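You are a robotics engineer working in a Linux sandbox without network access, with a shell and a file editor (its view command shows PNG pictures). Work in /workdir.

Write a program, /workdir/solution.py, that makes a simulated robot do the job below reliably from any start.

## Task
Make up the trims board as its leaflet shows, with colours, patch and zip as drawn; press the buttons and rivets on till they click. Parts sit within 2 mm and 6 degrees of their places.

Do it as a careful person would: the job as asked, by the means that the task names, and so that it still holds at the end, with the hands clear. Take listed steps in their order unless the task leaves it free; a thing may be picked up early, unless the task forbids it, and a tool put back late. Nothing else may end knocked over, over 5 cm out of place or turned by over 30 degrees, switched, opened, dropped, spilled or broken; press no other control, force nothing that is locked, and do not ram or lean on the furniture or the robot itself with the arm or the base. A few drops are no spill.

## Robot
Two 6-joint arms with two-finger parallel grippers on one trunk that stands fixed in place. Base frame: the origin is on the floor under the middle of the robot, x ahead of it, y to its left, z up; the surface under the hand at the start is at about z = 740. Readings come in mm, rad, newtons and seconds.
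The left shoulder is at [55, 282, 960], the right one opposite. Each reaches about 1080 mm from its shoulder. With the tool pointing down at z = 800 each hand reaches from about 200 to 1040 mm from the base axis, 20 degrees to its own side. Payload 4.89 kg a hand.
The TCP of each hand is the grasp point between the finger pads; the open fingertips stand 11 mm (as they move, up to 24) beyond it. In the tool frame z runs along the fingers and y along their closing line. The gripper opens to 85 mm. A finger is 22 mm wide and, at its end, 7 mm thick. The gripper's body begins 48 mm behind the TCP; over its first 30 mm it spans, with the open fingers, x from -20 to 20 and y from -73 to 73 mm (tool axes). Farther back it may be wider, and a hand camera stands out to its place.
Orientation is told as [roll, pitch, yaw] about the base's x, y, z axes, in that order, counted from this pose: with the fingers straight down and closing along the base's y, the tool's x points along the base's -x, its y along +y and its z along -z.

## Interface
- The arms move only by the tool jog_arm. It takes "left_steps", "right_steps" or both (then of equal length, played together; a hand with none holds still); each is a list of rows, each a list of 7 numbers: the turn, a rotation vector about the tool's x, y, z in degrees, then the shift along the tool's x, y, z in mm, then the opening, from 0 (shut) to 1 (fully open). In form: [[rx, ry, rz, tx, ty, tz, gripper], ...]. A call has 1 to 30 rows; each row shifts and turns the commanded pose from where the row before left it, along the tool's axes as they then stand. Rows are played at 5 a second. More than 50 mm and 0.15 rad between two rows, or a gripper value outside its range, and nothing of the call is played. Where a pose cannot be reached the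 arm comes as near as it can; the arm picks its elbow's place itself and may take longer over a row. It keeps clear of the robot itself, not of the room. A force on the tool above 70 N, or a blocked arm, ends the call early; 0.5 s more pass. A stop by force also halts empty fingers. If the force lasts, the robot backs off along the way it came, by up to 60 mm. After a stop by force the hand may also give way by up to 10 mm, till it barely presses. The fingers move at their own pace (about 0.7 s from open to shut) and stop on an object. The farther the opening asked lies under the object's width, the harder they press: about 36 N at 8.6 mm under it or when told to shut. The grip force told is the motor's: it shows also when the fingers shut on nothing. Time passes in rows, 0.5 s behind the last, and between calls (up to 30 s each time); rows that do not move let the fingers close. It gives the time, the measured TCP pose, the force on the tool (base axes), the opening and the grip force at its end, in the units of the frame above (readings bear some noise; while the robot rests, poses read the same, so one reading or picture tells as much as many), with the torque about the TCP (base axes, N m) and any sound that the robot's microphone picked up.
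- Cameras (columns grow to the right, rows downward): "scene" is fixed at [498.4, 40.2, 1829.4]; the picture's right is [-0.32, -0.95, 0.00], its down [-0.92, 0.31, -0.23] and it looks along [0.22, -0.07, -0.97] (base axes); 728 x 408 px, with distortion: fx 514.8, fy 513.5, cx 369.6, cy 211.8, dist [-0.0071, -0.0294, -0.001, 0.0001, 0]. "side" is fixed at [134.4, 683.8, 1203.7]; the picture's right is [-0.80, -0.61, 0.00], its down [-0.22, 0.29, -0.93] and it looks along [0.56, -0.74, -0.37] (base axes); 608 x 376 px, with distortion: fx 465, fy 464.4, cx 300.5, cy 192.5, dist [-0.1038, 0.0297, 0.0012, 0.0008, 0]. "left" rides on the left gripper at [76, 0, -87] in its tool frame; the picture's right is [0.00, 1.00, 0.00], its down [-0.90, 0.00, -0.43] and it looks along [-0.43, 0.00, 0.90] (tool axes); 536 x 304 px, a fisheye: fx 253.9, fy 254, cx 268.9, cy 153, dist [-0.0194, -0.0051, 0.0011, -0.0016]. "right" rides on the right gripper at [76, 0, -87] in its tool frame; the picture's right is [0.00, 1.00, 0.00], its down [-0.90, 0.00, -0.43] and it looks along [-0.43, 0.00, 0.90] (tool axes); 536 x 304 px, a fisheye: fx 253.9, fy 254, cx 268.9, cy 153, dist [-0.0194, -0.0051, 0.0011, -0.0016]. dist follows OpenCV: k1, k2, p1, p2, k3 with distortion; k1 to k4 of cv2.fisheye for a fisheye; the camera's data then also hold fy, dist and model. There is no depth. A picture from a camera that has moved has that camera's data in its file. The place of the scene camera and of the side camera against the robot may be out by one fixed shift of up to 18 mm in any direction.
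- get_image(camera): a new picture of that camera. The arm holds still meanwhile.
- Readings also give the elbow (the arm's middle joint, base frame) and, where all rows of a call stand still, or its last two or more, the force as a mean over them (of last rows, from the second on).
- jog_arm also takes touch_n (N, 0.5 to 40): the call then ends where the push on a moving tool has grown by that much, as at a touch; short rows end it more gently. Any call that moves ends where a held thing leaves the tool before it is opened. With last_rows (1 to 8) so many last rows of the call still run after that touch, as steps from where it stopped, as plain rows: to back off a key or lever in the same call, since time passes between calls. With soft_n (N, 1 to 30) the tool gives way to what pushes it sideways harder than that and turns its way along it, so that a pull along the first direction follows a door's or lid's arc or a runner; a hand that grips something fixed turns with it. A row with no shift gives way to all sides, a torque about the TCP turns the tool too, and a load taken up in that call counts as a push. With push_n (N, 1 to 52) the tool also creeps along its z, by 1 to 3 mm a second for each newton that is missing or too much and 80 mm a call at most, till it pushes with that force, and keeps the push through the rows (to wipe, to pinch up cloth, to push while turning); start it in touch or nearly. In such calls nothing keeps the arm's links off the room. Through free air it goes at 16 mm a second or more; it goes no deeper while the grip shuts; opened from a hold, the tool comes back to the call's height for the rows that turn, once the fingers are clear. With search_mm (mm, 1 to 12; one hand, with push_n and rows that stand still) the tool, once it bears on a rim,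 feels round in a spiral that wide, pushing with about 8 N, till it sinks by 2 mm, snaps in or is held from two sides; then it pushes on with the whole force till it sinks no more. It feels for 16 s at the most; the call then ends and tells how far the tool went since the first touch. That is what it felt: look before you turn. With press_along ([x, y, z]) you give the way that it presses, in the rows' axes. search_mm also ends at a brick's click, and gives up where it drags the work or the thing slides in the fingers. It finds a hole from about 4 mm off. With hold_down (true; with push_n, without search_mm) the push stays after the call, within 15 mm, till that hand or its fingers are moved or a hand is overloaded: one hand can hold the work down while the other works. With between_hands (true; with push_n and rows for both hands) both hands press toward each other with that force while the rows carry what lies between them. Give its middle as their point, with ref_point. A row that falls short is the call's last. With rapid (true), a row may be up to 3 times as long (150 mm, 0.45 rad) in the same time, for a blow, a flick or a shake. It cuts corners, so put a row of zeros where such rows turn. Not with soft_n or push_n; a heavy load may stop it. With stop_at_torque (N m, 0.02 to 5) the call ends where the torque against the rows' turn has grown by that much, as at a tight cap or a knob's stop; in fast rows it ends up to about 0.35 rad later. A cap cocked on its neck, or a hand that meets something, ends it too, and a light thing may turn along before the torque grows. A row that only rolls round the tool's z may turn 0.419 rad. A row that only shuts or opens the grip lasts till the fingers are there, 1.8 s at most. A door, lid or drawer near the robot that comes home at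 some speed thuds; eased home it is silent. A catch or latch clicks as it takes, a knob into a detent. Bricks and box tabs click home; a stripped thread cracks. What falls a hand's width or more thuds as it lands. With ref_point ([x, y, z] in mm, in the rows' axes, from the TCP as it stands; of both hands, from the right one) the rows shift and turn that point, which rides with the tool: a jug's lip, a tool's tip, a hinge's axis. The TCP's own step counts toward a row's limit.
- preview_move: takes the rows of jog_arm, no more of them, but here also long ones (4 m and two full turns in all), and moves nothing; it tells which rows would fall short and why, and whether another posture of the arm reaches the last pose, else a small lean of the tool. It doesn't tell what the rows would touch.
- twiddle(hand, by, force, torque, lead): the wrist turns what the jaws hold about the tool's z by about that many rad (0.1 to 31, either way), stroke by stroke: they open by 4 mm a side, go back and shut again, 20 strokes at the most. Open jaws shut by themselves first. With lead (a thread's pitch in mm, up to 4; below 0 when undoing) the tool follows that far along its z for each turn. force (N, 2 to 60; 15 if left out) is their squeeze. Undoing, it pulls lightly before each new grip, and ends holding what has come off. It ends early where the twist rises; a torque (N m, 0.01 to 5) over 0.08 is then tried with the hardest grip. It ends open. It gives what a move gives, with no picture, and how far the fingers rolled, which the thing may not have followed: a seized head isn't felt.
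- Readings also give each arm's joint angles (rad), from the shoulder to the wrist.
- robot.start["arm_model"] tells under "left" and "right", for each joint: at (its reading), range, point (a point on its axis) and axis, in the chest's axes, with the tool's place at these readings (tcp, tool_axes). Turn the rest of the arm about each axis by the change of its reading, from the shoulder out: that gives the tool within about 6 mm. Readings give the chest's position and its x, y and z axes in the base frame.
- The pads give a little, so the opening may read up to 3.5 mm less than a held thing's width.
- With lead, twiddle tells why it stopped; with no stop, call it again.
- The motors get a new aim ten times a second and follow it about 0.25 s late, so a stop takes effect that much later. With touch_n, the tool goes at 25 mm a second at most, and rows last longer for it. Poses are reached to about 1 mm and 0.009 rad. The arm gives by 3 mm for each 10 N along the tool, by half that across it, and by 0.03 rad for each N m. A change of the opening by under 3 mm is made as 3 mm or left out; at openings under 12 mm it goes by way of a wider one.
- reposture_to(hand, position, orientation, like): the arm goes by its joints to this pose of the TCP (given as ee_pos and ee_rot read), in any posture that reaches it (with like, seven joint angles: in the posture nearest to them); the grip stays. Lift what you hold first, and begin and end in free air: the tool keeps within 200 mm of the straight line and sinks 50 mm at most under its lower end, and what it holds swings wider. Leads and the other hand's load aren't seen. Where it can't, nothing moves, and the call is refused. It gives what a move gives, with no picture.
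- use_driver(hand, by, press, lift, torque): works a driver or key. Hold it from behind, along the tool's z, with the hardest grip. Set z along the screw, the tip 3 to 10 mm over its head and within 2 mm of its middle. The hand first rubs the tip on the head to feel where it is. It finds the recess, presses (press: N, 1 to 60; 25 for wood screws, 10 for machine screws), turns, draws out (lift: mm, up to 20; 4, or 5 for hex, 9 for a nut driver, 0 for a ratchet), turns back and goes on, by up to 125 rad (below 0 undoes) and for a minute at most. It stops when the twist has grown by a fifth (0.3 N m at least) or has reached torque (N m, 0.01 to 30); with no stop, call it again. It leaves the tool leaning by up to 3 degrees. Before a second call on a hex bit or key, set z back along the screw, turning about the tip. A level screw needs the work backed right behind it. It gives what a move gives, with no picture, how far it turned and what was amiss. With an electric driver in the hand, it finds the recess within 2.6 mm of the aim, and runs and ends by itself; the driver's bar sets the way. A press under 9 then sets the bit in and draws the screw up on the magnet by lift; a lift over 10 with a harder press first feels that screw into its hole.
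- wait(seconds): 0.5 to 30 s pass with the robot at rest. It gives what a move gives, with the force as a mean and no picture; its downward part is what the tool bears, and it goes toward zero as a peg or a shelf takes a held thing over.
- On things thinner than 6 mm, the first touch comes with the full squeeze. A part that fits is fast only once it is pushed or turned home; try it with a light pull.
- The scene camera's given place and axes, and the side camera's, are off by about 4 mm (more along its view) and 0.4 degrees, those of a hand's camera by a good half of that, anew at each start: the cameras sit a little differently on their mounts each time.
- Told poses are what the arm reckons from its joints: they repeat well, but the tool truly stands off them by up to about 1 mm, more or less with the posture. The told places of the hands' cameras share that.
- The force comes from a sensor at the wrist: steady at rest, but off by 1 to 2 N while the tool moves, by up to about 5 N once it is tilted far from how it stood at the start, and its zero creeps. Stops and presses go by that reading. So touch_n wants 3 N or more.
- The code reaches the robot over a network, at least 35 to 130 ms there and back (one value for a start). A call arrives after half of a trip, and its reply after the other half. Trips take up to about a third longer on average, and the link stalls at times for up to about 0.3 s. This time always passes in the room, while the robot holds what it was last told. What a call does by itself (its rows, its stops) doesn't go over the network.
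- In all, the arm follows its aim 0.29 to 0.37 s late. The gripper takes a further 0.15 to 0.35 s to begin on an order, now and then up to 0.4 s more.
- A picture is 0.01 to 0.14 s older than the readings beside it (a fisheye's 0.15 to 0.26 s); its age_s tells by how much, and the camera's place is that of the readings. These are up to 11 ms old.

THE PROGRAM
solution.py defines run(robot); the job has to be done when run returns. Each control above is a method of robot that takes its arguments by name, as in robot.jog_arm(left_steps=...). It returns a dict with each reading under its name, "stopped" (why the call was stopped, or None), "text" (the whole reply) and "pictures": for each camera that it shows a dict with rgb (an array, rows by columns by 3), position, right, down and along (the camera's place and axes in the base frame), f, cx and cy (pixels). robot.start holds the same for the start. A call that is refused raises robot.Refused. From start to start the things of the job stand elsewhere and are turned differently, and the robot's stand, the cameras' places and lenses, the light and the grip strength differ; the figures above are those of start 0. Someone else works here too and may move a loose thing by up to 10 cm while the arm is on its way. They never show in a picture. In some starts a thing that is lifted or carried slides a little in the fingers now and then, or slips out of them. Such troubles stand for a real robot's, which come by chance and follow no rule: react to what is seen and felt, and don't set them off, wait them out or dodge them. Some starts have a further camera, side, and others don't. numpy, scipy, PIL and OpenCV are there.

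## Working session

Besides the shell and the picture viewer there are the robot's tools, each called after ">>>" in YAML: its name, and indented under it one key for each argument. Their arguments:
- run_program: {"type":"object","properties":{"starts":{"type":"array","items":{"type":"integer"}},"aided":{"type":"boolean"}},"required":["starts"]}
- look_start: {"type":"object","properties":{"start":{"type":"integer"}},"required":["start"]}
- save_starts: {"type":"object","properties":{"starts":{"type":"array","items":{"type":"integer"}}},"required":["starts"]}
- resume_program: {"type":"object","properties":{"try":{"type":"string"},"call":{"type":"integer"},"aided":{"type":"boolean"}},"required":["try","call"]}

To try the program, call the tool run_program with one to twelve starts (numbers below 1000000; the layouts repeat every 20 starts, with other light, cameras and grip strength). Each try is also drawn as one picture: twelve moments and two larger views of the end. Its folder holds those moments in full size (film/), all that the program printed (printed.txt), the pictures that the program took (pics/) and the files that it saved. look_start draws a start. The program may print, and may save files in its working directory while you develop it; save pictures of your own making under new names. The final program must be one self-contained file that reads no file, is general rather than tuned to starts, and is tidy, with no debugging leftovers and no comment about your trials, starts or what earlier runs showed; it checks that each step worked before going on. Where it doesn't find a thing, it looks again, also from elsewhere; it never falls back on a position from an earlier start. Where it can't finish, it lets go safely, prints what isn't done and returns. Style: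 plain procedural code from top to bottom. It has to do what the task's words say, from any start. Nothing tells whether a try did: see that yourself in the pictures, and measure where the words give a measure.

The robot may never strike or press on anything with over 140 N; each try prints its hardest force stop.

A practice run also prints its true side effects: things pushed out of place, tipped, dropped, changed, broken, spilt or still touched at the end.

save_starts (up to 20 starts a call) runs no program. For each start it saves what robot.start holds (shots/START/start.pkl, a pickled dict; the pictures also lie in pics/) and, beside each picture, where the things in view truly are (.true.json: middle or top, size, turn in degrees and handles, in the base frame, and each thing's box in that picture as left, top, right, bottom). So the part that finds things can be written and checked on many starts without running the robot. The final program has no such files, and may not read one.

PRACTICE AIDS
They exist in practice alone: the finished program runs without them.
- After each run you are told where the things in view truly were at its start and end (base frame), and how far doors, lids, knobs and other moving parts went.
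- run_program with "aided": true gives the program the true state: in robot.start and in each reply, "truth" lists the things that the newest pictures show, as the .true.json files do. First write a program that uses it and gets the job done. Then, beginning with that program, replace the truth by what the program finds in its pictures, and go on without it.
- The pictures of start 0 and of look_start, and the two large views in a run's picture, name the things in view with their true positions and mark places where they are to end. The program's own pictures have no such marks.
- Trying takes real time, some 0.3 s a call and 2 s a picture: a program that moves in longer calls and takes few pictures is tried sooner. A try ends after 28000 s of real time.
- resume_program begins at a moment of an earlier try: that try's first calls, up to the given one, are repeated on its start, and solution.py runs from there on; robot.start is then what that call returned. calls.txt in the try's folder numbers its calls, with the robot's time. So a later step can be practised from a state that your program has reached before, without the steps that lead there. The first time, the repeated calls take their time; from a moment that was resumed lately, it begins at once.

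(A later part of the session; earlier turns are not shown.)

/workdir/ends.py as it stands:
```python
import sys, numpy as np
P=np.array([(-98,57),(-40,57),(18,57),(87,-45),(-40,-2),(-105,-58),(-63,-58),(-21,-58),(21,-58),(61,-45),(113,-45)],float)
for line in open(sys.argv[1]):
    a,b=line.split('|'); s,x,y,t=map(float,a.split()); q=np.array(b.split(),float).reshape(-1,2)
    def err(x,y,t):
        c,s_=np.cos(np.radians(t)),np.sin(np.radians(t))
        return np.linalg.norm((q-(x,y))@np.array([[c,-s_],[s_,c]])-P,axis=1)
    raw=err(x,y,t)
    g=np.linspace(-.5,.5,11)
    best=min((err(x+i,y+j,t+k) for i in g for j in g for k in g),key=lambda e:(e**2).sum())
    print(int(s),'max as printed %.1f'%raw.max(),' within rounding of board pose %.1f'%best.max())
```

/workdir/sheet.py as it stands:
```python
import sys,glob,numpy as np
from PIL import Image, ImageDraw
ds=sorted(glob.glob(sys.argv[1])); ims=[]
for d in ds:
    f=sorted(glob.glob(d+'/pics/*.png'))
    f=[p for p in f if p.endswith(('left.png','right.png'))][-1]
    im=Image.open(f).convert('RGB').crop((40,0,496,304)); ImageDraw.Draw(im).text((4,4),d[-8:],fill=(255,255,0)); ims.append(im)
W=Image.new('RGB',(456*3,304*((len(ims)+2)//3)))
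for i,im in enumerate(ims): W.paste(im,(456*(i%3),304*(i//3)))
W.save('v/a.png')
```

View /workdir/v/a.png

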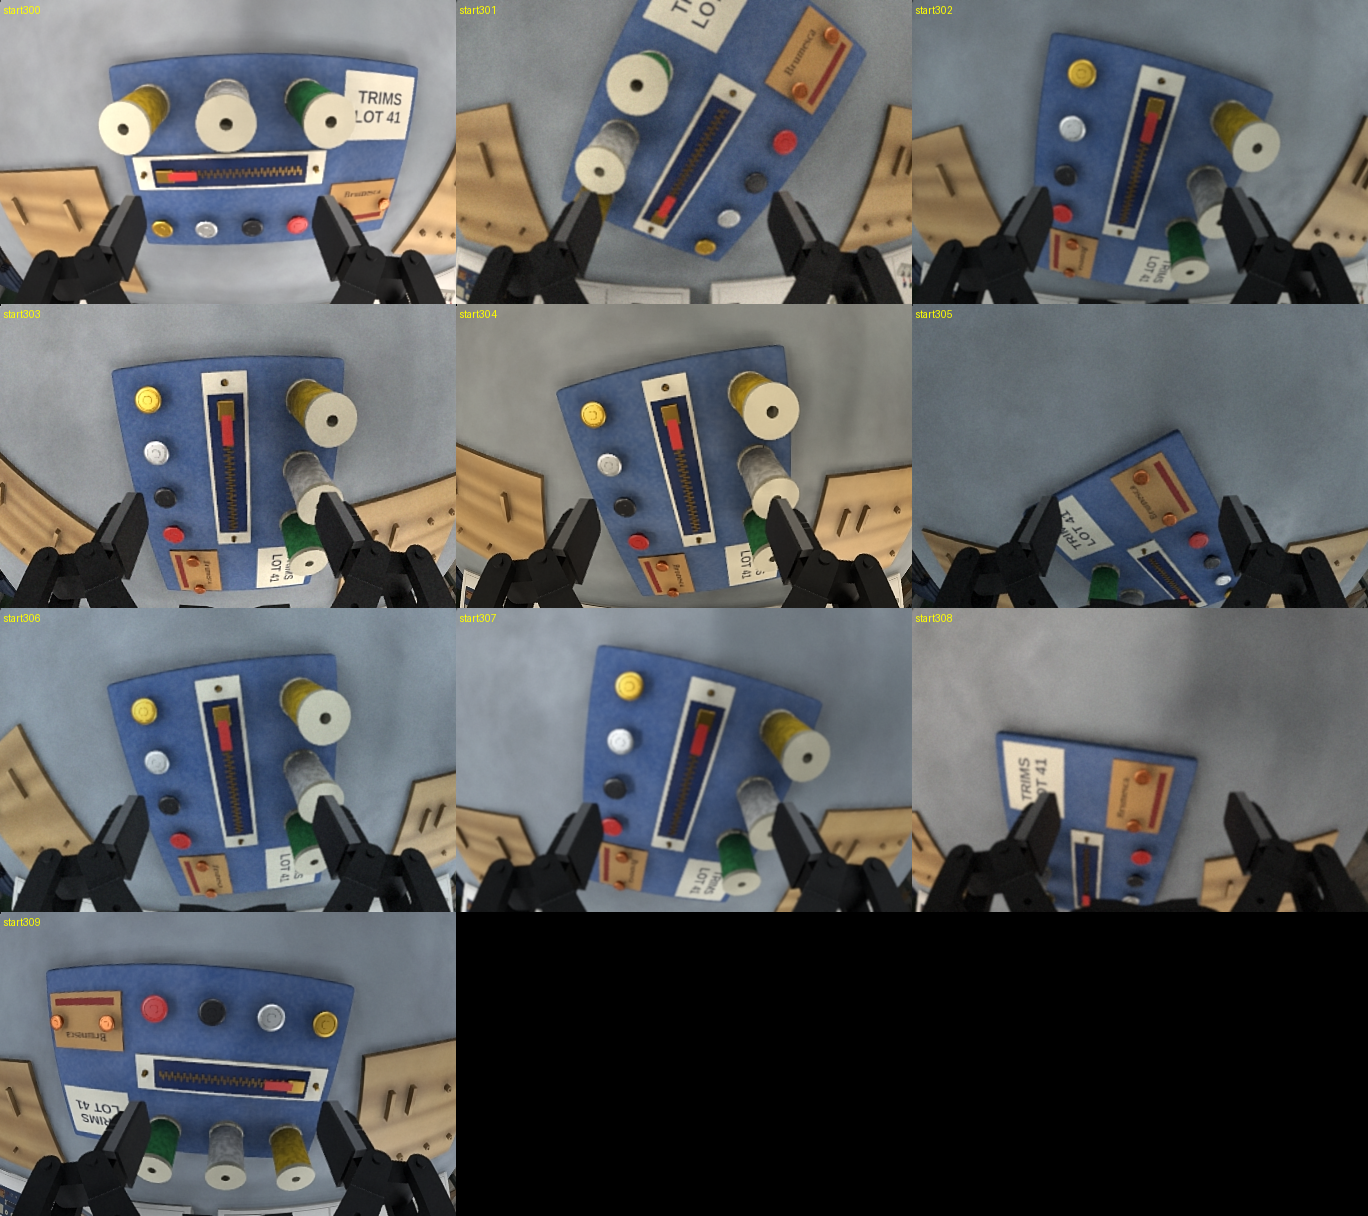

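>>> run_program:
  starts: [310,311,312,313,314,315,316,317,318,319]

```text
start 310: the program ran to its end; ended at 968 s after 526 calls; force stops 0; side effects: none; picture: runs/035_start310/film.png
truly, at the start (base frame, mm): trims board middle [598.0, 40.0, 761.0], turned -2.0 degrees; sample spool middle [535.0, -265.0, 755.0], turned 95.0 degrees; sample spool middle [708.0, -203.0, 775.0], turned -111.0 degrees; sample spool middle [605.0, -124.0, 755.0], turned 173.0 degrees; waist patch middle [579.0, 246.0, 758.0], turned -91.0 degrees; zip card middle [641.0, -266.0, 761.0], turned -96.0 degrees; tack button middle [674.0, 269.0, 761.0], turned -91.0 degrees; tack button middle [677.0, 369.0, 761.0], turned -91.0 degrees; tack button middle [673.0, 219.0, 761.0], turned -91.0 degrees; tack button middle [675.0, 319.0, 761.0], turned -91.0 degrees; patch rivet middle [582.0, 371.0, 759.0], turned -91.0 degrees; patch rivet middle [581.0, 326.0, 759.0], turned -91.0 degrees; spool board middle [686.0, -271.0, 750.0], turned -96.0 degrees; button board middle [620.0, 295.0, 749.0], turned -91.0 degrees; trims board leaflet middle [911.0, -208.0, 873.0], turned -90.0 degrees; tension bar leaflet middle [904.0, 245.0, 873.0], turned -90.0 degrees
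truly, at the end (base frame, mm): trims board middle [599.0, 40.0, 761.0], turned -2.0 degrees; sample spool middle [502.0, 100.0, 781.0], turned 35.0 degrees; sample spool middle [560.0, 98.0, 781.0], turned 18.0 degrees; sample spool middle [619.0, 96.0, 781.0], turned -28.0 degrees; waist patch middle [684.0, -8.0, 755.0], turned -2.0 degrees; zip card middle [559.0, 39.0, 758.0], turned -2.0 degrees; tack button middle [492.0, -15.0, 759.0], turned 125.0 degrees; tack button middle [534.0, -16.0, 759.0], turned 107.0 degrees; tack button middle [576.0, -17.0, 759.0], turned 126.0 degrees; tack button middle [618.0, -19.0, 759.0], turned -133.0 degrees; patch rivet middle [710.0, -9.0, 761.0], turned -103.0 degrees; patch rivet middle [658.0, -7.0, 761.0], turned -124.0 degrees; button board middle [620.0, 295.0, 749.0], turned -91.0 degrees; spool board middle [686.0, -271.0, 750.0], turned -96.0 degrees
Looking again: the right hand lost its part.
Looking again: the left hand lost its part.
The trims board is made up.

start 311: the program ran to its end; ended at 822 s after 445 calls; force stops 0; side effects: none; picture: runs/035_start311/film.png
truly, at the start (base frame, mm): trims board middle [693.0, 31.0, 761.0], turned -112.0 degrees; sample spool middle [583.0, -273.0, 755.0], turned -90.0 degrees; sample spool middle [586.0, -167.0, 755.0], turned -94.0 degrees; sample spool middle [820.0, -356.0, 775.0], turned -162.0 degrees; waist patch middle [646.0, 287.0, 758.0], turned -89.0 degrees; zip card middle [687.0, -271.0, 761.0], turned -87.0 degrees; tack button middle [740.0, 313.0, 761.0], turned -89.0 degrees; tack button middle [739.0, 413.0, 761.0], turned -89.0 degrees; tack button middle [741.0, 263.0, 761.0], turned -89.0 degrees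; tack button middle [739.0, 363.0, 761.0], turned -89.0 degrees; patch rivet middle [644.0, 412.0, 759.0], turned -89.0 degrees; patch rivet middle [644.0, 367.0, 759.0], turned -89.0 degrees; button board middle [685.0, 337.0, 749.0], turned -89.0 degrees; spool board middle [732.0, -268.0, 750.0], turned -87.0 degrees; tension bar leaflet middle [954.0, 245.0, 873.0], turned -90.0 degrees; trims board leaflet middle [954.0, -195.0, 873.0], turned -90.0 degrees
truly, at the end (base frame, mm): trims board middle [693.0, 31.0, 761.0], turned -112.0 degrees; sample spool middle [782.0, 100.0, 781.0], turned 112.0 degrees; sample spool middle [761.0, 46.0, 781.0], turned 163.0 degrees; sample spool middle [739.0, -7.0, 781.0], turned 147.0 degrees; waist patch middle [619.0, -33.0, 755.0], turned -112.0 degrees; zip card middle [706.0, 69.0, 758.0], turned -112.0 degrees; tack button middle [679.0, 150.0, 759.0], turned -1.0 degrees; tack button middle [663.0, 111.0, 759.0], turned 19.0 degrees; tack button middle [647.0, 72.0, 759.0], turned 19.0 degrees; tack button middle [631.0, 33.0, 759.0], turned 146.0 degrees; patch rivet middle [609.0, -57.0, 761.0], turned 149.0 degrees; patch rivet middle [629.0, -9.0, 761.0], turned 129.0 degrees; button board middle [685.0, 337.0, 749.0], turned -89.0 degrees; spool board middle [732.0, -268.0, 750.0], turned -87.0 degrees
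Looking again: the left hand lost its part.
The trims board is made up.

start 312: the program ran to its end; ended at 657 s after 394 calls; force stops 0; side effects: none; picture: runs/035_start312/film.png
truly, at the start (base frame, mm): trims board middle [806.0, -17.0, 761.0], turned 87.0 degrees; sample spool middle [921.0, -430.0, 755.0], turned 6.0 degrees; sample spool middle [861.0, -214.0, 775.0], turned -84.0 degrees; sample spool middle [726.0, -296.0, 775.0], turned 83.0 degrees; waist patch middle [722.0, 221.0, 758.0], turned -101.0 degrees; zip card middle [773.0, -289.0, 761.0], turned -84.0 degrees; tack button middle [820.0, 226.0, 761.0], turned -101.0 degrees; tack button middle [840.0, 324.0, 761.0], turned -101.0 degrees; tack button middle [810.0, 177.0, 761.0], turned -101.0 degrees; tack button middle [830.0, 275.0, 761.0], turned -101.0 degrees; patch rivet middle [747.0, 343.0, 759.0], turned -101.0 degrees; patch rivet middle [738.0, 299.0, 759.0], turned -101.0 degrees; spool board middle [818.0, -284.0, 750.0], turned -84.0 degrees; button board middle [771.0, 262.0, 749.0], turned -101.0 degrees
truly, at the end (base frame, mm): trims board middle [806.0, -17.0, 761.0], turned 87.0 degrees; sample spool middle [745.0, -111.0, 781.0], turned -133.0 degrees; sample spool middle [747.0, -54.0, 781.0], turned 133.0 degrees; sample spool middle [751.0, 4.0, 781.0], turned -141.0 degrees; waist patch middle [856.0, 67.0, 755.0], turned 88.0 degrees; zip card middle [806.0, -57.0, 758.0], turned 87.0 degrees; tack button middle [859.0, -125.0, 759.0], turned -154.0 degrees; tack button middle [861.0, -83.0, 759.0], turned -4.0 degrees; tack button middle [863.0, -41.0, 759.0], turned -155.0 degrees; tack button middle [865.0, 1.0,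 759.0], turned -44.0 degrees; patch rivet middle [857.0, 94.0, 761.0], turned -44.0 degrees; patch rivet middle [854.0, 42.0, 761.0], turned -53.0 degrees
The trims board is made up.

start 313: the program ran to its end; ended at 662 s after 380 calls; force stops 0; side effects: none; picture: runs/035_start313/film.png
truly, at the start (base frame, mm): trims board middle [562.0, 74.0, 761.0], turned -23.0 degrees; sample spool middle [701.0, -313.0, 775.0], turned 164.0 degrees; sample spool middle [623.0, -111.0, 755.0], turned 3.0 degrees; sample spool middle [569.0, -129.0, 767.0], turned -25.0 degrees; waist patch middle [615.0, 300.0, 758.0], turned -84.0 degrees; zip card middle [568.0, -254.0, 761.0], turned -88.0 degrees; tack button middle [707.0, 335.0, 761.0], turned -84.0 degrees; tack button middle [696.0, 434.0, 761.0], turned -84.0 degrees; tack button middle [712.0, 285.0, 761.0], turned -84.0 degrees; tack button middle [702.0, 384.0, 761.0], turned -84.0 degrees; patch rivet middle [602.0, 424.0, 759.0], turned -84.0 degrees; patch rivet middle [607.0, 379.0, 759.0], turned -84.0 degrees; button board middle [650.0, 354.0, 749.0], turned -84.0 degrees; spool board middle [613.0, -252.0, 750.0], turned -88.0 degrees; trims board leaflet middle [909.0, -150.0, 873.0], turned -91.0 degrees; tension bar leaflet middle [904.0, 295.0, 873.0], turned -90.0 degrees
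truly, at the end (base frame, mm): trims board middle [563.0, 74.0, 761.0], turned -23.0 degrees; sample spool middle [495.0, 165.0, 781.0], turned -80.0 degrees; sample spool middle [548.0, 143.0, 781.0], turned 179.0 degrees; sample spool middle [601.0, 119.0, 781.0], turned 1.0 degrees; waist patch middle [624.0, -1.0, 755.0], turned -23.0 degrees; zip card middle [525.0, 88.0, 758.0], turned -23.0 degrees; tack button middle [443.0, 62.0, 759.0], turned 114.0 degrees; tack button middle [482.0, 46.0, 759.0], turned 113.0 degrees; tack button middle [520.0, 29.0, 759.0], turned 113.0 degrees; tack button middle [559.0, 13.0, 759.0], turned -147.0 degrees; patch rivet middle [649.0, -11.0, 761.0], turned -117.0 degrees; patch rivet middle [601.0, 9.0, 761.0], turned -136.0 degrees; button board middle [650.0, 354.0, 749.0], turned -84.0 degrees; spool board middle [613.0, -252.0, 750.0], turned -88.0 degrees
The trims board is made up.

start 314: the program ran to its end; ended at 805 s after 435 calls; force stops 0; side effects: none; picture: runs/035_start314/film.png
truly, at the start (base frame, mm): trims board middle [677.0, -30.0, 761.0], turned -178.0 degrees; sample spool middle [824.0, -338.0, 775.0], turned 175.0 degrees; sample spool middle [636.0, -165.0, 755.0], turned -178.0 degrees; sample spool middle [766.0, -450.0, 755.0], turned 9.0 degrees; waist patch middle [666.0, 207.0, 758.0], turned -98.0 degrees; zip card middle [685.0, -300.0, 761.0], turned -90.0 degrees; tack button middle [764.0, 218.0, 761.0], turned -98.0 degrees; tack button middle [778.0, 317.0, 761.0], turned -98.0 degrees; tack button middle [756.0, 168.0, 761.0], turned -98.0 degrees; tack button middle [771.0, 267.0, 761.0], turned -98.0 degrees; patch rivet middle [684.0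, 331.0, 759.0], turned -98.0 degrees; patch rivet middle [678.0, 286.0, 759.0], turned -98.0 degrees; spool board middle [730.0, -300.0, 750.0], turned -90.0 degrees; button board middle [713.0, 251.0, 749.0], turned -98.0 degrees; trims board leaflet middle [954.0, -245.0, 873.0], turned -90.0 degrees
truly, at the end (base frame, mm): trims board middle [677.0, -30.0, 761.0], turned -178.0 degrees; sample spool middle [776.0, -83.0, 781.0], turned 161.0 degrees; sample spool middle [719.0, -86.0, 781.0], turned -160.0 degrees; sample spool middle [661.0, -87.0, 781.0], turned -168.0 degrees; waist patch middle [589.0, 12.0, 755.0], turned -178.0 degrees; zip card middle [717.0, -27.0, 758.0], turned -178.0 degrees; tack button middle [780.0, 32.0, 759.0], turned -75.0 degrees; tack button middle [738.0, 30.0, 759.0], turned -55.0 degrees; tack button middle [696.0, 29.0, 759.0], turned -56.0 degrees; tack button middle [654.0, 27.0, 759.0], turned -55.0 degrees; patch rivet middle [562.0, 11.0, 761.0], turned 34.0 degrees; patch rivet middle [614.0, 13.0, 761.0], turned 34.0 degrees; spool board middle [730.0, -300.0, 750.0], turned -90.0 degrees; button board middle [713.0, 251.0, 749.0], turned -98.0 degrees
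Looking again: the left hand lost its part.
The trims board is made up.

start 315: the program ran to its end; ended at 891 s after 514 calls; force stops 0; side effects: none; picture: runs/035_start315/film.png
truly, at the start (base frame, mm): trims board middle [727.0, -65.0, 761.0], turned 170.0 degrees; sample spool middle [838.0, -441.0, 775.0], turned 135.0 degrees; sample spool middle [752.0, -203.0, 755.0], turned -172.0 degrees; sample spool middle [645.0, -371.0, 755.0], turned -85.0 degrees; waist patch middle [730.0, 139.0, 758.0], turned -94.0 degrees; zip card middle [735.0, -350.0, 761.0], turned -90.0 degrees; tack button middle [826.0, 158.0, 761.0], turned -94.0 degrees; tack button middle [833.0, 258.0, 761.0], turned -94.0 degrees; tack button middle [823.0, 108.0, 761.0], turned -94.0 degrees; tack button middle [830.0, 208.0, 761.0], turned -94.0 degrees; patch rivet middle [739.0, 264.0, 759.0], turned -94.0 degrees; patch rivet middle [735.0, 219.0, 759.0], turned -94.0 degrees; button board middle [773.0, 187.0, 749.0], turned -94.0 degrees; spool board middle [780.0, -350.0, 750.0], turned -90.0 degrees
truly, at the end (base frame, mm): trims board middle [727.0, -65.0, 761.0], turned 171.0 degrees; sample spool middle [815.0, -138.0, 781.0], turned 176.0 degrees; sample spool middle [758.0, -128.0, 781.0], turned 3.0 degrees; sample spool middle [700.0, -118.0, 781.0], turned 46.0 degrees; waist patch middle [649.0, -7.0, 755.0], turned 171.0 degrees; zip card middle [767.0, -70.0, 758.0], turned 170.0 degrees; tack button middle [840.0, -25.0, 759.0], turned -83.0 degrees; tack button middle [799.0, -19.0, 759.0], turned -64.0 degrees; tack button middle [757.0, -12.0, 759.0], turned -63.0 degrees; tack button middle [716.0, -5.0, 759.0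], turned -63.0 degrees; patch rivet middle [623.0, -3.0, 761.0], turned 36.0 degrees; patch rivet middle [674.0, -11.0, 761.0], turned 36.0 degrees; spool board middle [780.0, -350.0, 750.0], turned -90.0 degrees
Looking again: the right hand lost its part.
Looking again: the right hand lost its part.
The trims board is made up.

start 316: the program ran to its end; ended at 638 s after 373 calls; force stops 0; side effects: none; picture: runs/035_start316/film.png
truly, at the start (base frame, mm): trims board middle [660.0, -22.0, 761.0], turned -107.0 degrees; sample spool middle [587.0, -302.0, 755.0], turned -85.0 degrees; sample spool middle [733.0, -292.0, 775.0], turned -50.0 degrees; sample spool middle [820.0, -305.0, 775.0], turned 18.0 degrees; waist patch middle [665.0, 224.0, 758.0], turned -87.0 degrees; zip card middle [679.0, -306.0, 761.0], turned -85.0 degrees; tack button middle [758.0, 254.0, 761.0], turned -87.0 degrees; tack button middle [753.0, 354.0, 761.0], turned -87.0 degrees; tack button middle [761.0, 204.0, 761.0], turned -87.0 degrees; tack button middle [756.0, 304.0, 761.0], turned -87.0 degrees; patch rivet middle [658.0, 349.0, 759.0], turned -87.0 degrees; patch rivet middle [660.0, 304.0, 759.0], turned -87.0 degrees; button board middle [702.0, 276.0, 749.0], turned -87.0 degrees; spool board middle [724.0, -302.0, 750.0], turned -85.0 degrees
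truly, at the end (base frame, mm): trims board middle [659.0, -22.0, 761.0], turned -107.0 degrees; sample spool middle [743.0, 55.0, 781.0], turned -95.0 degrees; sample spool middle [726.0, -1.0, 781.0], turned -27.0 degrees; sample spool middle [708.0, -56.0, 781.0], turned -38.0 degrees; waist patch middle [590.0, -92.0, 755.0], turned -107.0 degrees; zip card middle [670.0, 16.0, 758.0], turned -107.0 degrees; tack button middle [635.0, 96.0, 759.0], turned 7.0 degrees; tack button middle [623.0, 55.0, 759.0], turned 25.0 degrees; tack button middle [610.0, 15.0, 759.0], turned 36.0 degrees; tack button middle [598.0, -25.0, 759.0], turned 141.0 degrees; patch rivet middle [583.0, -116.0, 761.0], turned 156.0 degrees; patch rivet middle [598.0, -67.0, 761.0], turned 136.0 degrees; button board middle [702.0, 276.0, 749.0], turned -87.0 degrees; spool board middle [724.0, -302.0, 750.0], turned -85.0 degrees
The trims board is made up.

start 317: the program ran to its end; ended at 750 s after 422 calls; force stops 0; side effects: none; picture: runs/035_start317/film.png
truly, at the start (base frame, mm): trims board middle [803.0, 32.0, 761.0], turned -166.0 degrees; sample spool middle [879.0, -396.0, 755.0], turned 165.0 degrees; sample spool middle [949.0, -112.0, 755.0], turned -4.0 degrees; sample spool middle [898.0, -223.0, 775.0], turned 131.0 degrees; waist patch middle [778.0, 254.0, 758.0], turned -100.0 degrees; zip card middle [799.0, -237.0, 761.0], turned -99.0 degrees; tack button middle [876.0, 263.0, 761.0], turned -100.0 degrees; tack button middle [893.0, 361.0, 761.0], turned -100.0 degrees; tack button middle [868.0, 213.0, 761.0], turned -100.0 degrees; tack button middle [885.0, 312.0, 761.0], turned -100.0 degrees; patch rivet middle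 [799.0, 377.0, 759.0], turned -100.0 degrees; patch rivet middle [792.0, 332.0, 759.0], turned -100.0 degrees; button board middle [826.0, 296.0, 749.0], turned -100.0 degrees; spool board middle [844.0, -244.0, 750.0], turned -99.0 degrees
truly, at the end (base frame, mm): trims board middle [803.0, 32.0, 761.0], turned -166.0 degrees; sample spool middle [912.0, 1.0, 781.0], turned -90.0 degrees; sample spool middle [855.0, -13.0, 781.0], turned 180.0 degrees; sample spool middle [799.0, -28.0, 781.0], turned 18.0 degrees; waist patch middle [707.0, 55.0, 755.0], turned -165.0 degrees; zip card middle [841.0, 44.0, 758.0], turned -166.0 degrees; tack button middle [891.0, 114.0, 759.0], turned -66.0 degrees; tack button middle [850.0, 104.0, 759.0], turned -45.0 degrees; tack button middle [809.0, 93.0, 759.0], turned -45.0 degrees; tack button middle [768.0, 83.0, 759.0], turned -44.0 degrees; patch rivet middle [682.0, 48.0, 761.0], turned 84.0 degrees; patch rivet middle [733.0, 61.0, 761.0], turned 45.0 degrees
The trims board is made up.

start 318: the program ran to its end; ended at 978 s after 540 calls; force stops 0; side effects: none; picture: runs/035_start318/film.png
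truly, at the start (base frame, mm): trims board middle [649.0, -64.0, 761.0], turned -99.0 degrees; sample spool middle [591.0, -364.0, 755.0], turned 96.0 degrees; sample spool middle [772.0, -223.0, 755.0], turned -175.0 degrees; sample spool middle [770.0, -460.0, 775.0], turned 76.0 degrees; waist patch middle [625.0, 161.0, 758.0], turned -97.0 degrees; zip card middle [682.0, -370.0, 761.0], turned -87.0 degrees; tack button middle [723.0, 174.0, 761.0], turned -97.0 degrees; tack button middle [735.0, 273.0, 761.0], turned -97.0 degrees; tack button middle [716.0, 124.0, 761.0], turned -97.0 degrees; tack button middle [729.0, 224.0, 761.0], turned -97.0 degrees; patch rivet middle [640.0, 285.0, 759.0], turned -97.0 degrees; patch rivet middle [635.0, 240.0, 759.0], turned -97.0 degrees; button board middle [671.0, 206.0, 749.0], turned -97.0 degrees; spool board middle [726.0, -368.0, 750.0], turned -87.0 degrees; tension bar leaflet middle [954.0, 145.0, 873.0], turned -90.0 degrees
truly, at the end (base frame, mm): trims board middle [648.0, -65.0, 761.0], turned -99.0 degrees; sample spool middle [719.0, 23.0, 781.0], turned -41.0 degrees; sample spool middle [710.0, -35.0, 781.0], turned 129.0 degrees; sample spool middle [702.0, -91.0, 781.0], turned 27.0 degrees; waist patch middle [591.0, -145.0, 755.0], turned -98.0 degrees; zip card middle [653.0, -25.0, 758.0], turned -99.0 degrees; tack button middle [607.0, 47.0, 759.0], turned 1.0 degrees; tack button middle [600.0, 6.0, 759.0], turned 24.0 degrees; tack button middle [594.0, -36.0, 759.0], turned 22.0 degrees; tack button middle [588.0, -77.0, 759.0], turned 66.0 degrees; patch rivet middle [587.0, -170.0, 761.0], turned 154.0 degrees; patch rivet middle [595.0, -119.0, 761.0], turned 134.0 degrees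; spool board middle [726.0, -368.0, 750.0], turned -87.0 degrees; button board middle [671.0, 205.0, 749.0], turned -97.0 degrees
Looking again: the left hand lost its part.
Looking again: the left hand lost its part.
Looking again: the red button is not rightly in the fingers.
Looking again: the right hand lost its part.
The trims board is made up.

start 319: the program ran to its end; ended at 688 s after 400 calls; force stops 0; side effects: none; picture: runs/035_start319/film.png
truly, at the start (base frame, mm): trims board middle [670.0, -35.0, 761.0], turned 87.0 degrees; sample spool middle [586.0, -351.0, 755.0], turned -86.0 degrees; sample spool middle [585.0, -232.0, 755.0], turned -95.0 degrees; sample spool middle [781.0, -305.0, 775.0], turned -93.0 degrees; waist patch middle [661.0, 205.0, 758.0], turned -71.0 degrees; zip card middle [686.0, -301.0, 761.0], turned -93.0 degrees; tack button middle [743.0, 259.0, 761.0], turned -71.0 degrees; tack button middle [711.0, 354.0, 761.0], turned -71.0 degrees; tack button middle [759.0, 212.0, 761.0], turned -71.0 degrees; tack button middle [727.0, 307.0, 761.0], turned -71.0 degrees; patch rivet middle [621.0, 324.0, 759.0], turned -71.0 degrees; patch rivet middle [636.0, 281.0, 759.0], turned -71.0 degrees; button board middle [683.0, 266.0, 749.0], turned -71.0 degrees; tension bar leaflet middle [954.0, 195.0, 873.0], turned -90.0 degrees; spool board middle [731.0, -303.0, 750.0], turned -93.0 degrees
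truly, at the end (base frame, mm): trims board middle [670.0, -34.0, 761.0], turned 87.0 degrees; sample spool middle [607.0, -129.0, 781.0], turned -29.0 degrees; sample spool middle [611.0, -70.0, 781.0], turned -33.0 degrees; sample spool middle [614.0, -13.0, 781.0], turned 44.0 degrees; waist patch middle [720.0, 50.0, 755.0], turned 87.0 degrees; zip card middle [670.0, -75.0, 758.0], turned 87.0 degrees; tack button middle [722.0, -142.0, 759.0], turned -125.0 degrees; tack button middle [724.0, -101.0, 759.0], turned -129.0 degrees; tack button middle [727.0, -59.0, 759.0], turned -124.0 degrees; tack button middle [729.0, -17.0, 759.0], turned -15.0 degrees; patch rivet middle [718.0, 24.0, 761.0], turned -25.0 degrees; patch rivet middle [721.0, 76.0, 761.0], turned -14.0 degrees; button board middle [683.0, 266.0, 749.0], turned -71.0 degrees; spool board middle [731.0, -303.0, 750.0], turned -93.0 degrees
The trims board is made up.
```

```bash
cd /workdir && cmp solution.py runs/035_start319/solution.py && echo "file unchanged"; cat > ends035.txt <<'E'
310 599 40 -2 | 502 100 560 98 619 96 684 -8 559 39 492 -15 534 -16 576 -17 618 -19 658 -7 710 -9
311 693 31 -112 | 782 100 761 46 739 -7 619 -33 706 69 679 150 663 111 647 72 631 33 629 -9 609 -57
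312 806 -17 87 | 745 -111 747 -54 751 4 856 67 806 -57 859 -125 861 -83 863 -41 865 1 854 42 857 94
313 563 74 -23 | 495 165 548 143 601 119 624 -1 525 88 443 62 482 46 520 29 559 13 601 9 649 -11
314 677 -30 -178 | 776 -83 719 -86 661 -87 589 12 717 -27 780 32 738 30 696 29 654 27 614 13 562 11
315 727 -65 171 | 815 -138 758 -128 700 -118 649 -7 767 -70 840 -25 799 -19 757 -12 716 -5 674 -11 623 -3
316 659 -22 -107 | 743 55 726 -1 708 -56 590 -92 670 16 635 96 623 55 610 15 598 -25 598 -67 583 -116
317 803 32 -166 | 912 1 855 -13 799 -28 707 55 841 44 891 114 850 104 809 93 768 83 733 61 682 48
318 648 -65 -99 | 719 23 710 -35 702 -91 591 -145 653 -25 607 47 600 6 594 -36 588 -77 595 -119 587 -170
319 670 -34 87 | 607 -129 611 -70 614 -13 720 50 670 -75 722 -142 724 -101 727 -59 729 -17 718 24 721 76
E
python3 ends.py ends035.txt; grep -c "lost its part" runs/03[45]_*/printed.txt | grep -v ":0" | tr '\n' ' '; grep -n "#" solution.py | grep -i "start [0-9]\|trial\|run [0-9]\|debug\|todo"; rm -f v/a.png; python3 sheet.py 'runs/035_*'
```

```text
file unchanged
310 max as printed 1.1  within rounding of board pose 0.6
311 max as printed 0.8  within rounding of board pose 0.6
312 max as printed 1.4  within rounding of board pose 1.1
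313 max as printed 1.6  within rounding of board pose 0.9
314 max as printed 1.1  within rounding of board pose 0.9
315 max as printed 1.6  within rounding of board pose 0.9
316 max as printed 1.5  within rounding of board pose 0.9
317 max as printed 0.9  within rounding of board pose 0.7
318 max as printed 1.5  within rounding of board pose 1.0
319 max as printed 1.2  within rounding of board pose 1.0
runs/034_start300/printed.txt:1 runs/034_start301/printed.txt:2 runs/034_start305/printed.txt:1 runs/035_start310/printed.txt:2 runs/035_start311/printed.txt:1 runs/035_start314/printed.txt:1 runs/035_start315/printed.txt:2 runs/035_start318/printed.txt:3 
```

View /workdir/v/a.png

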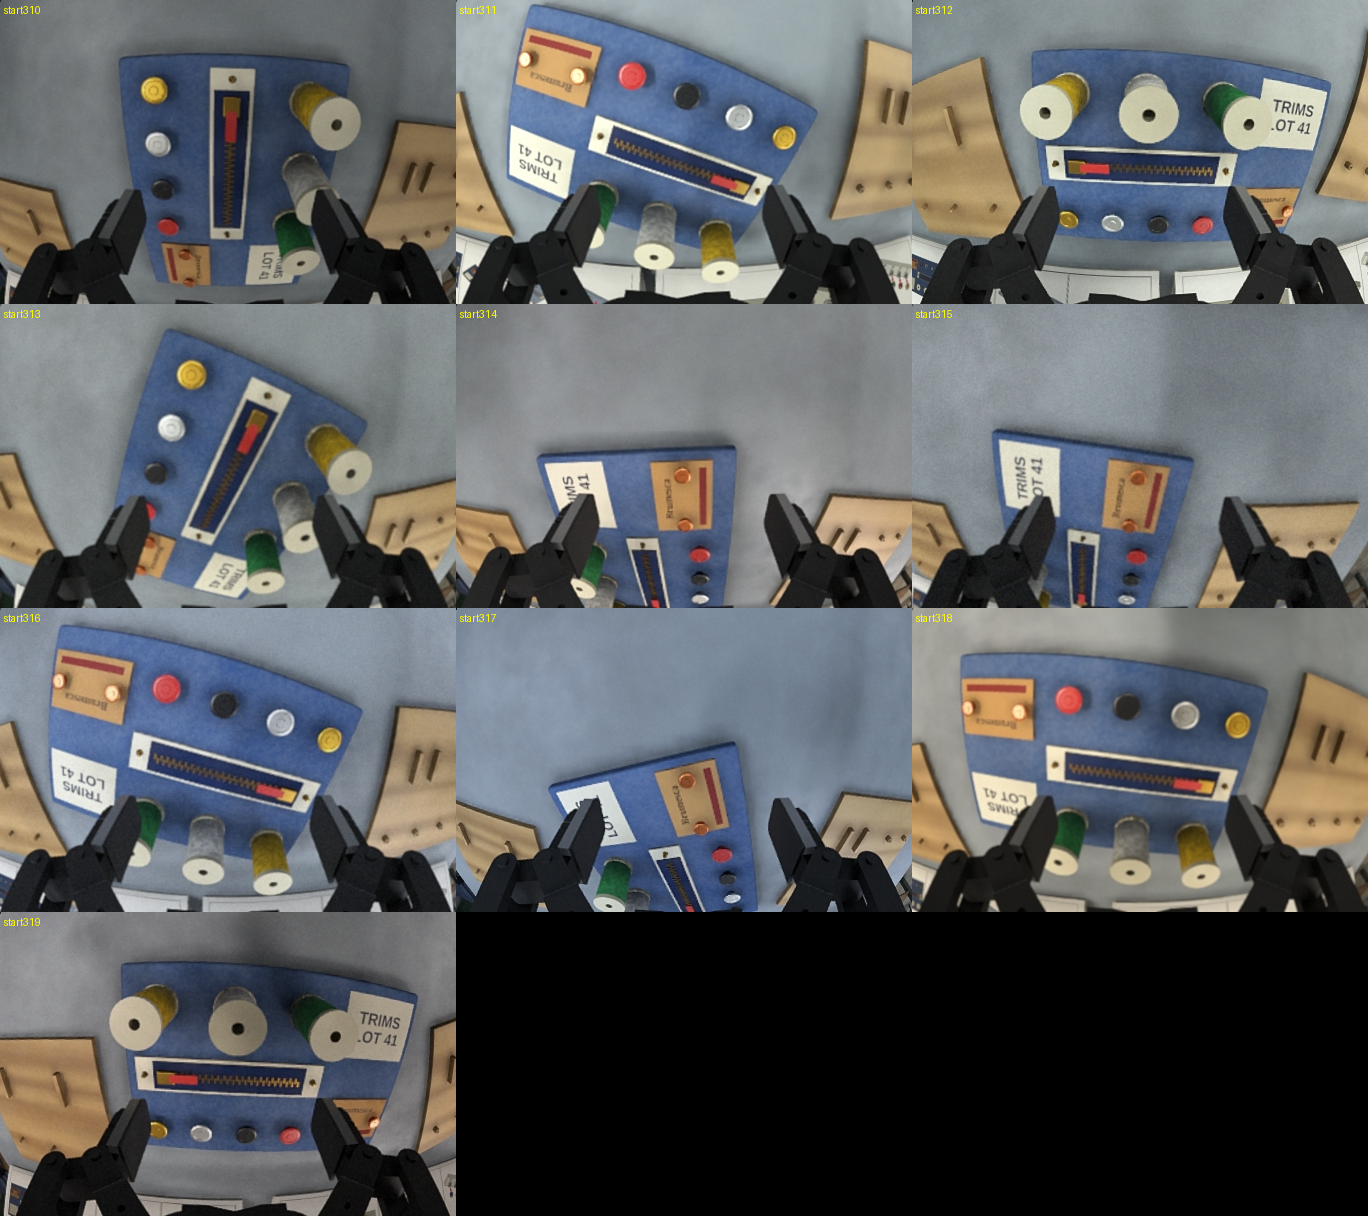

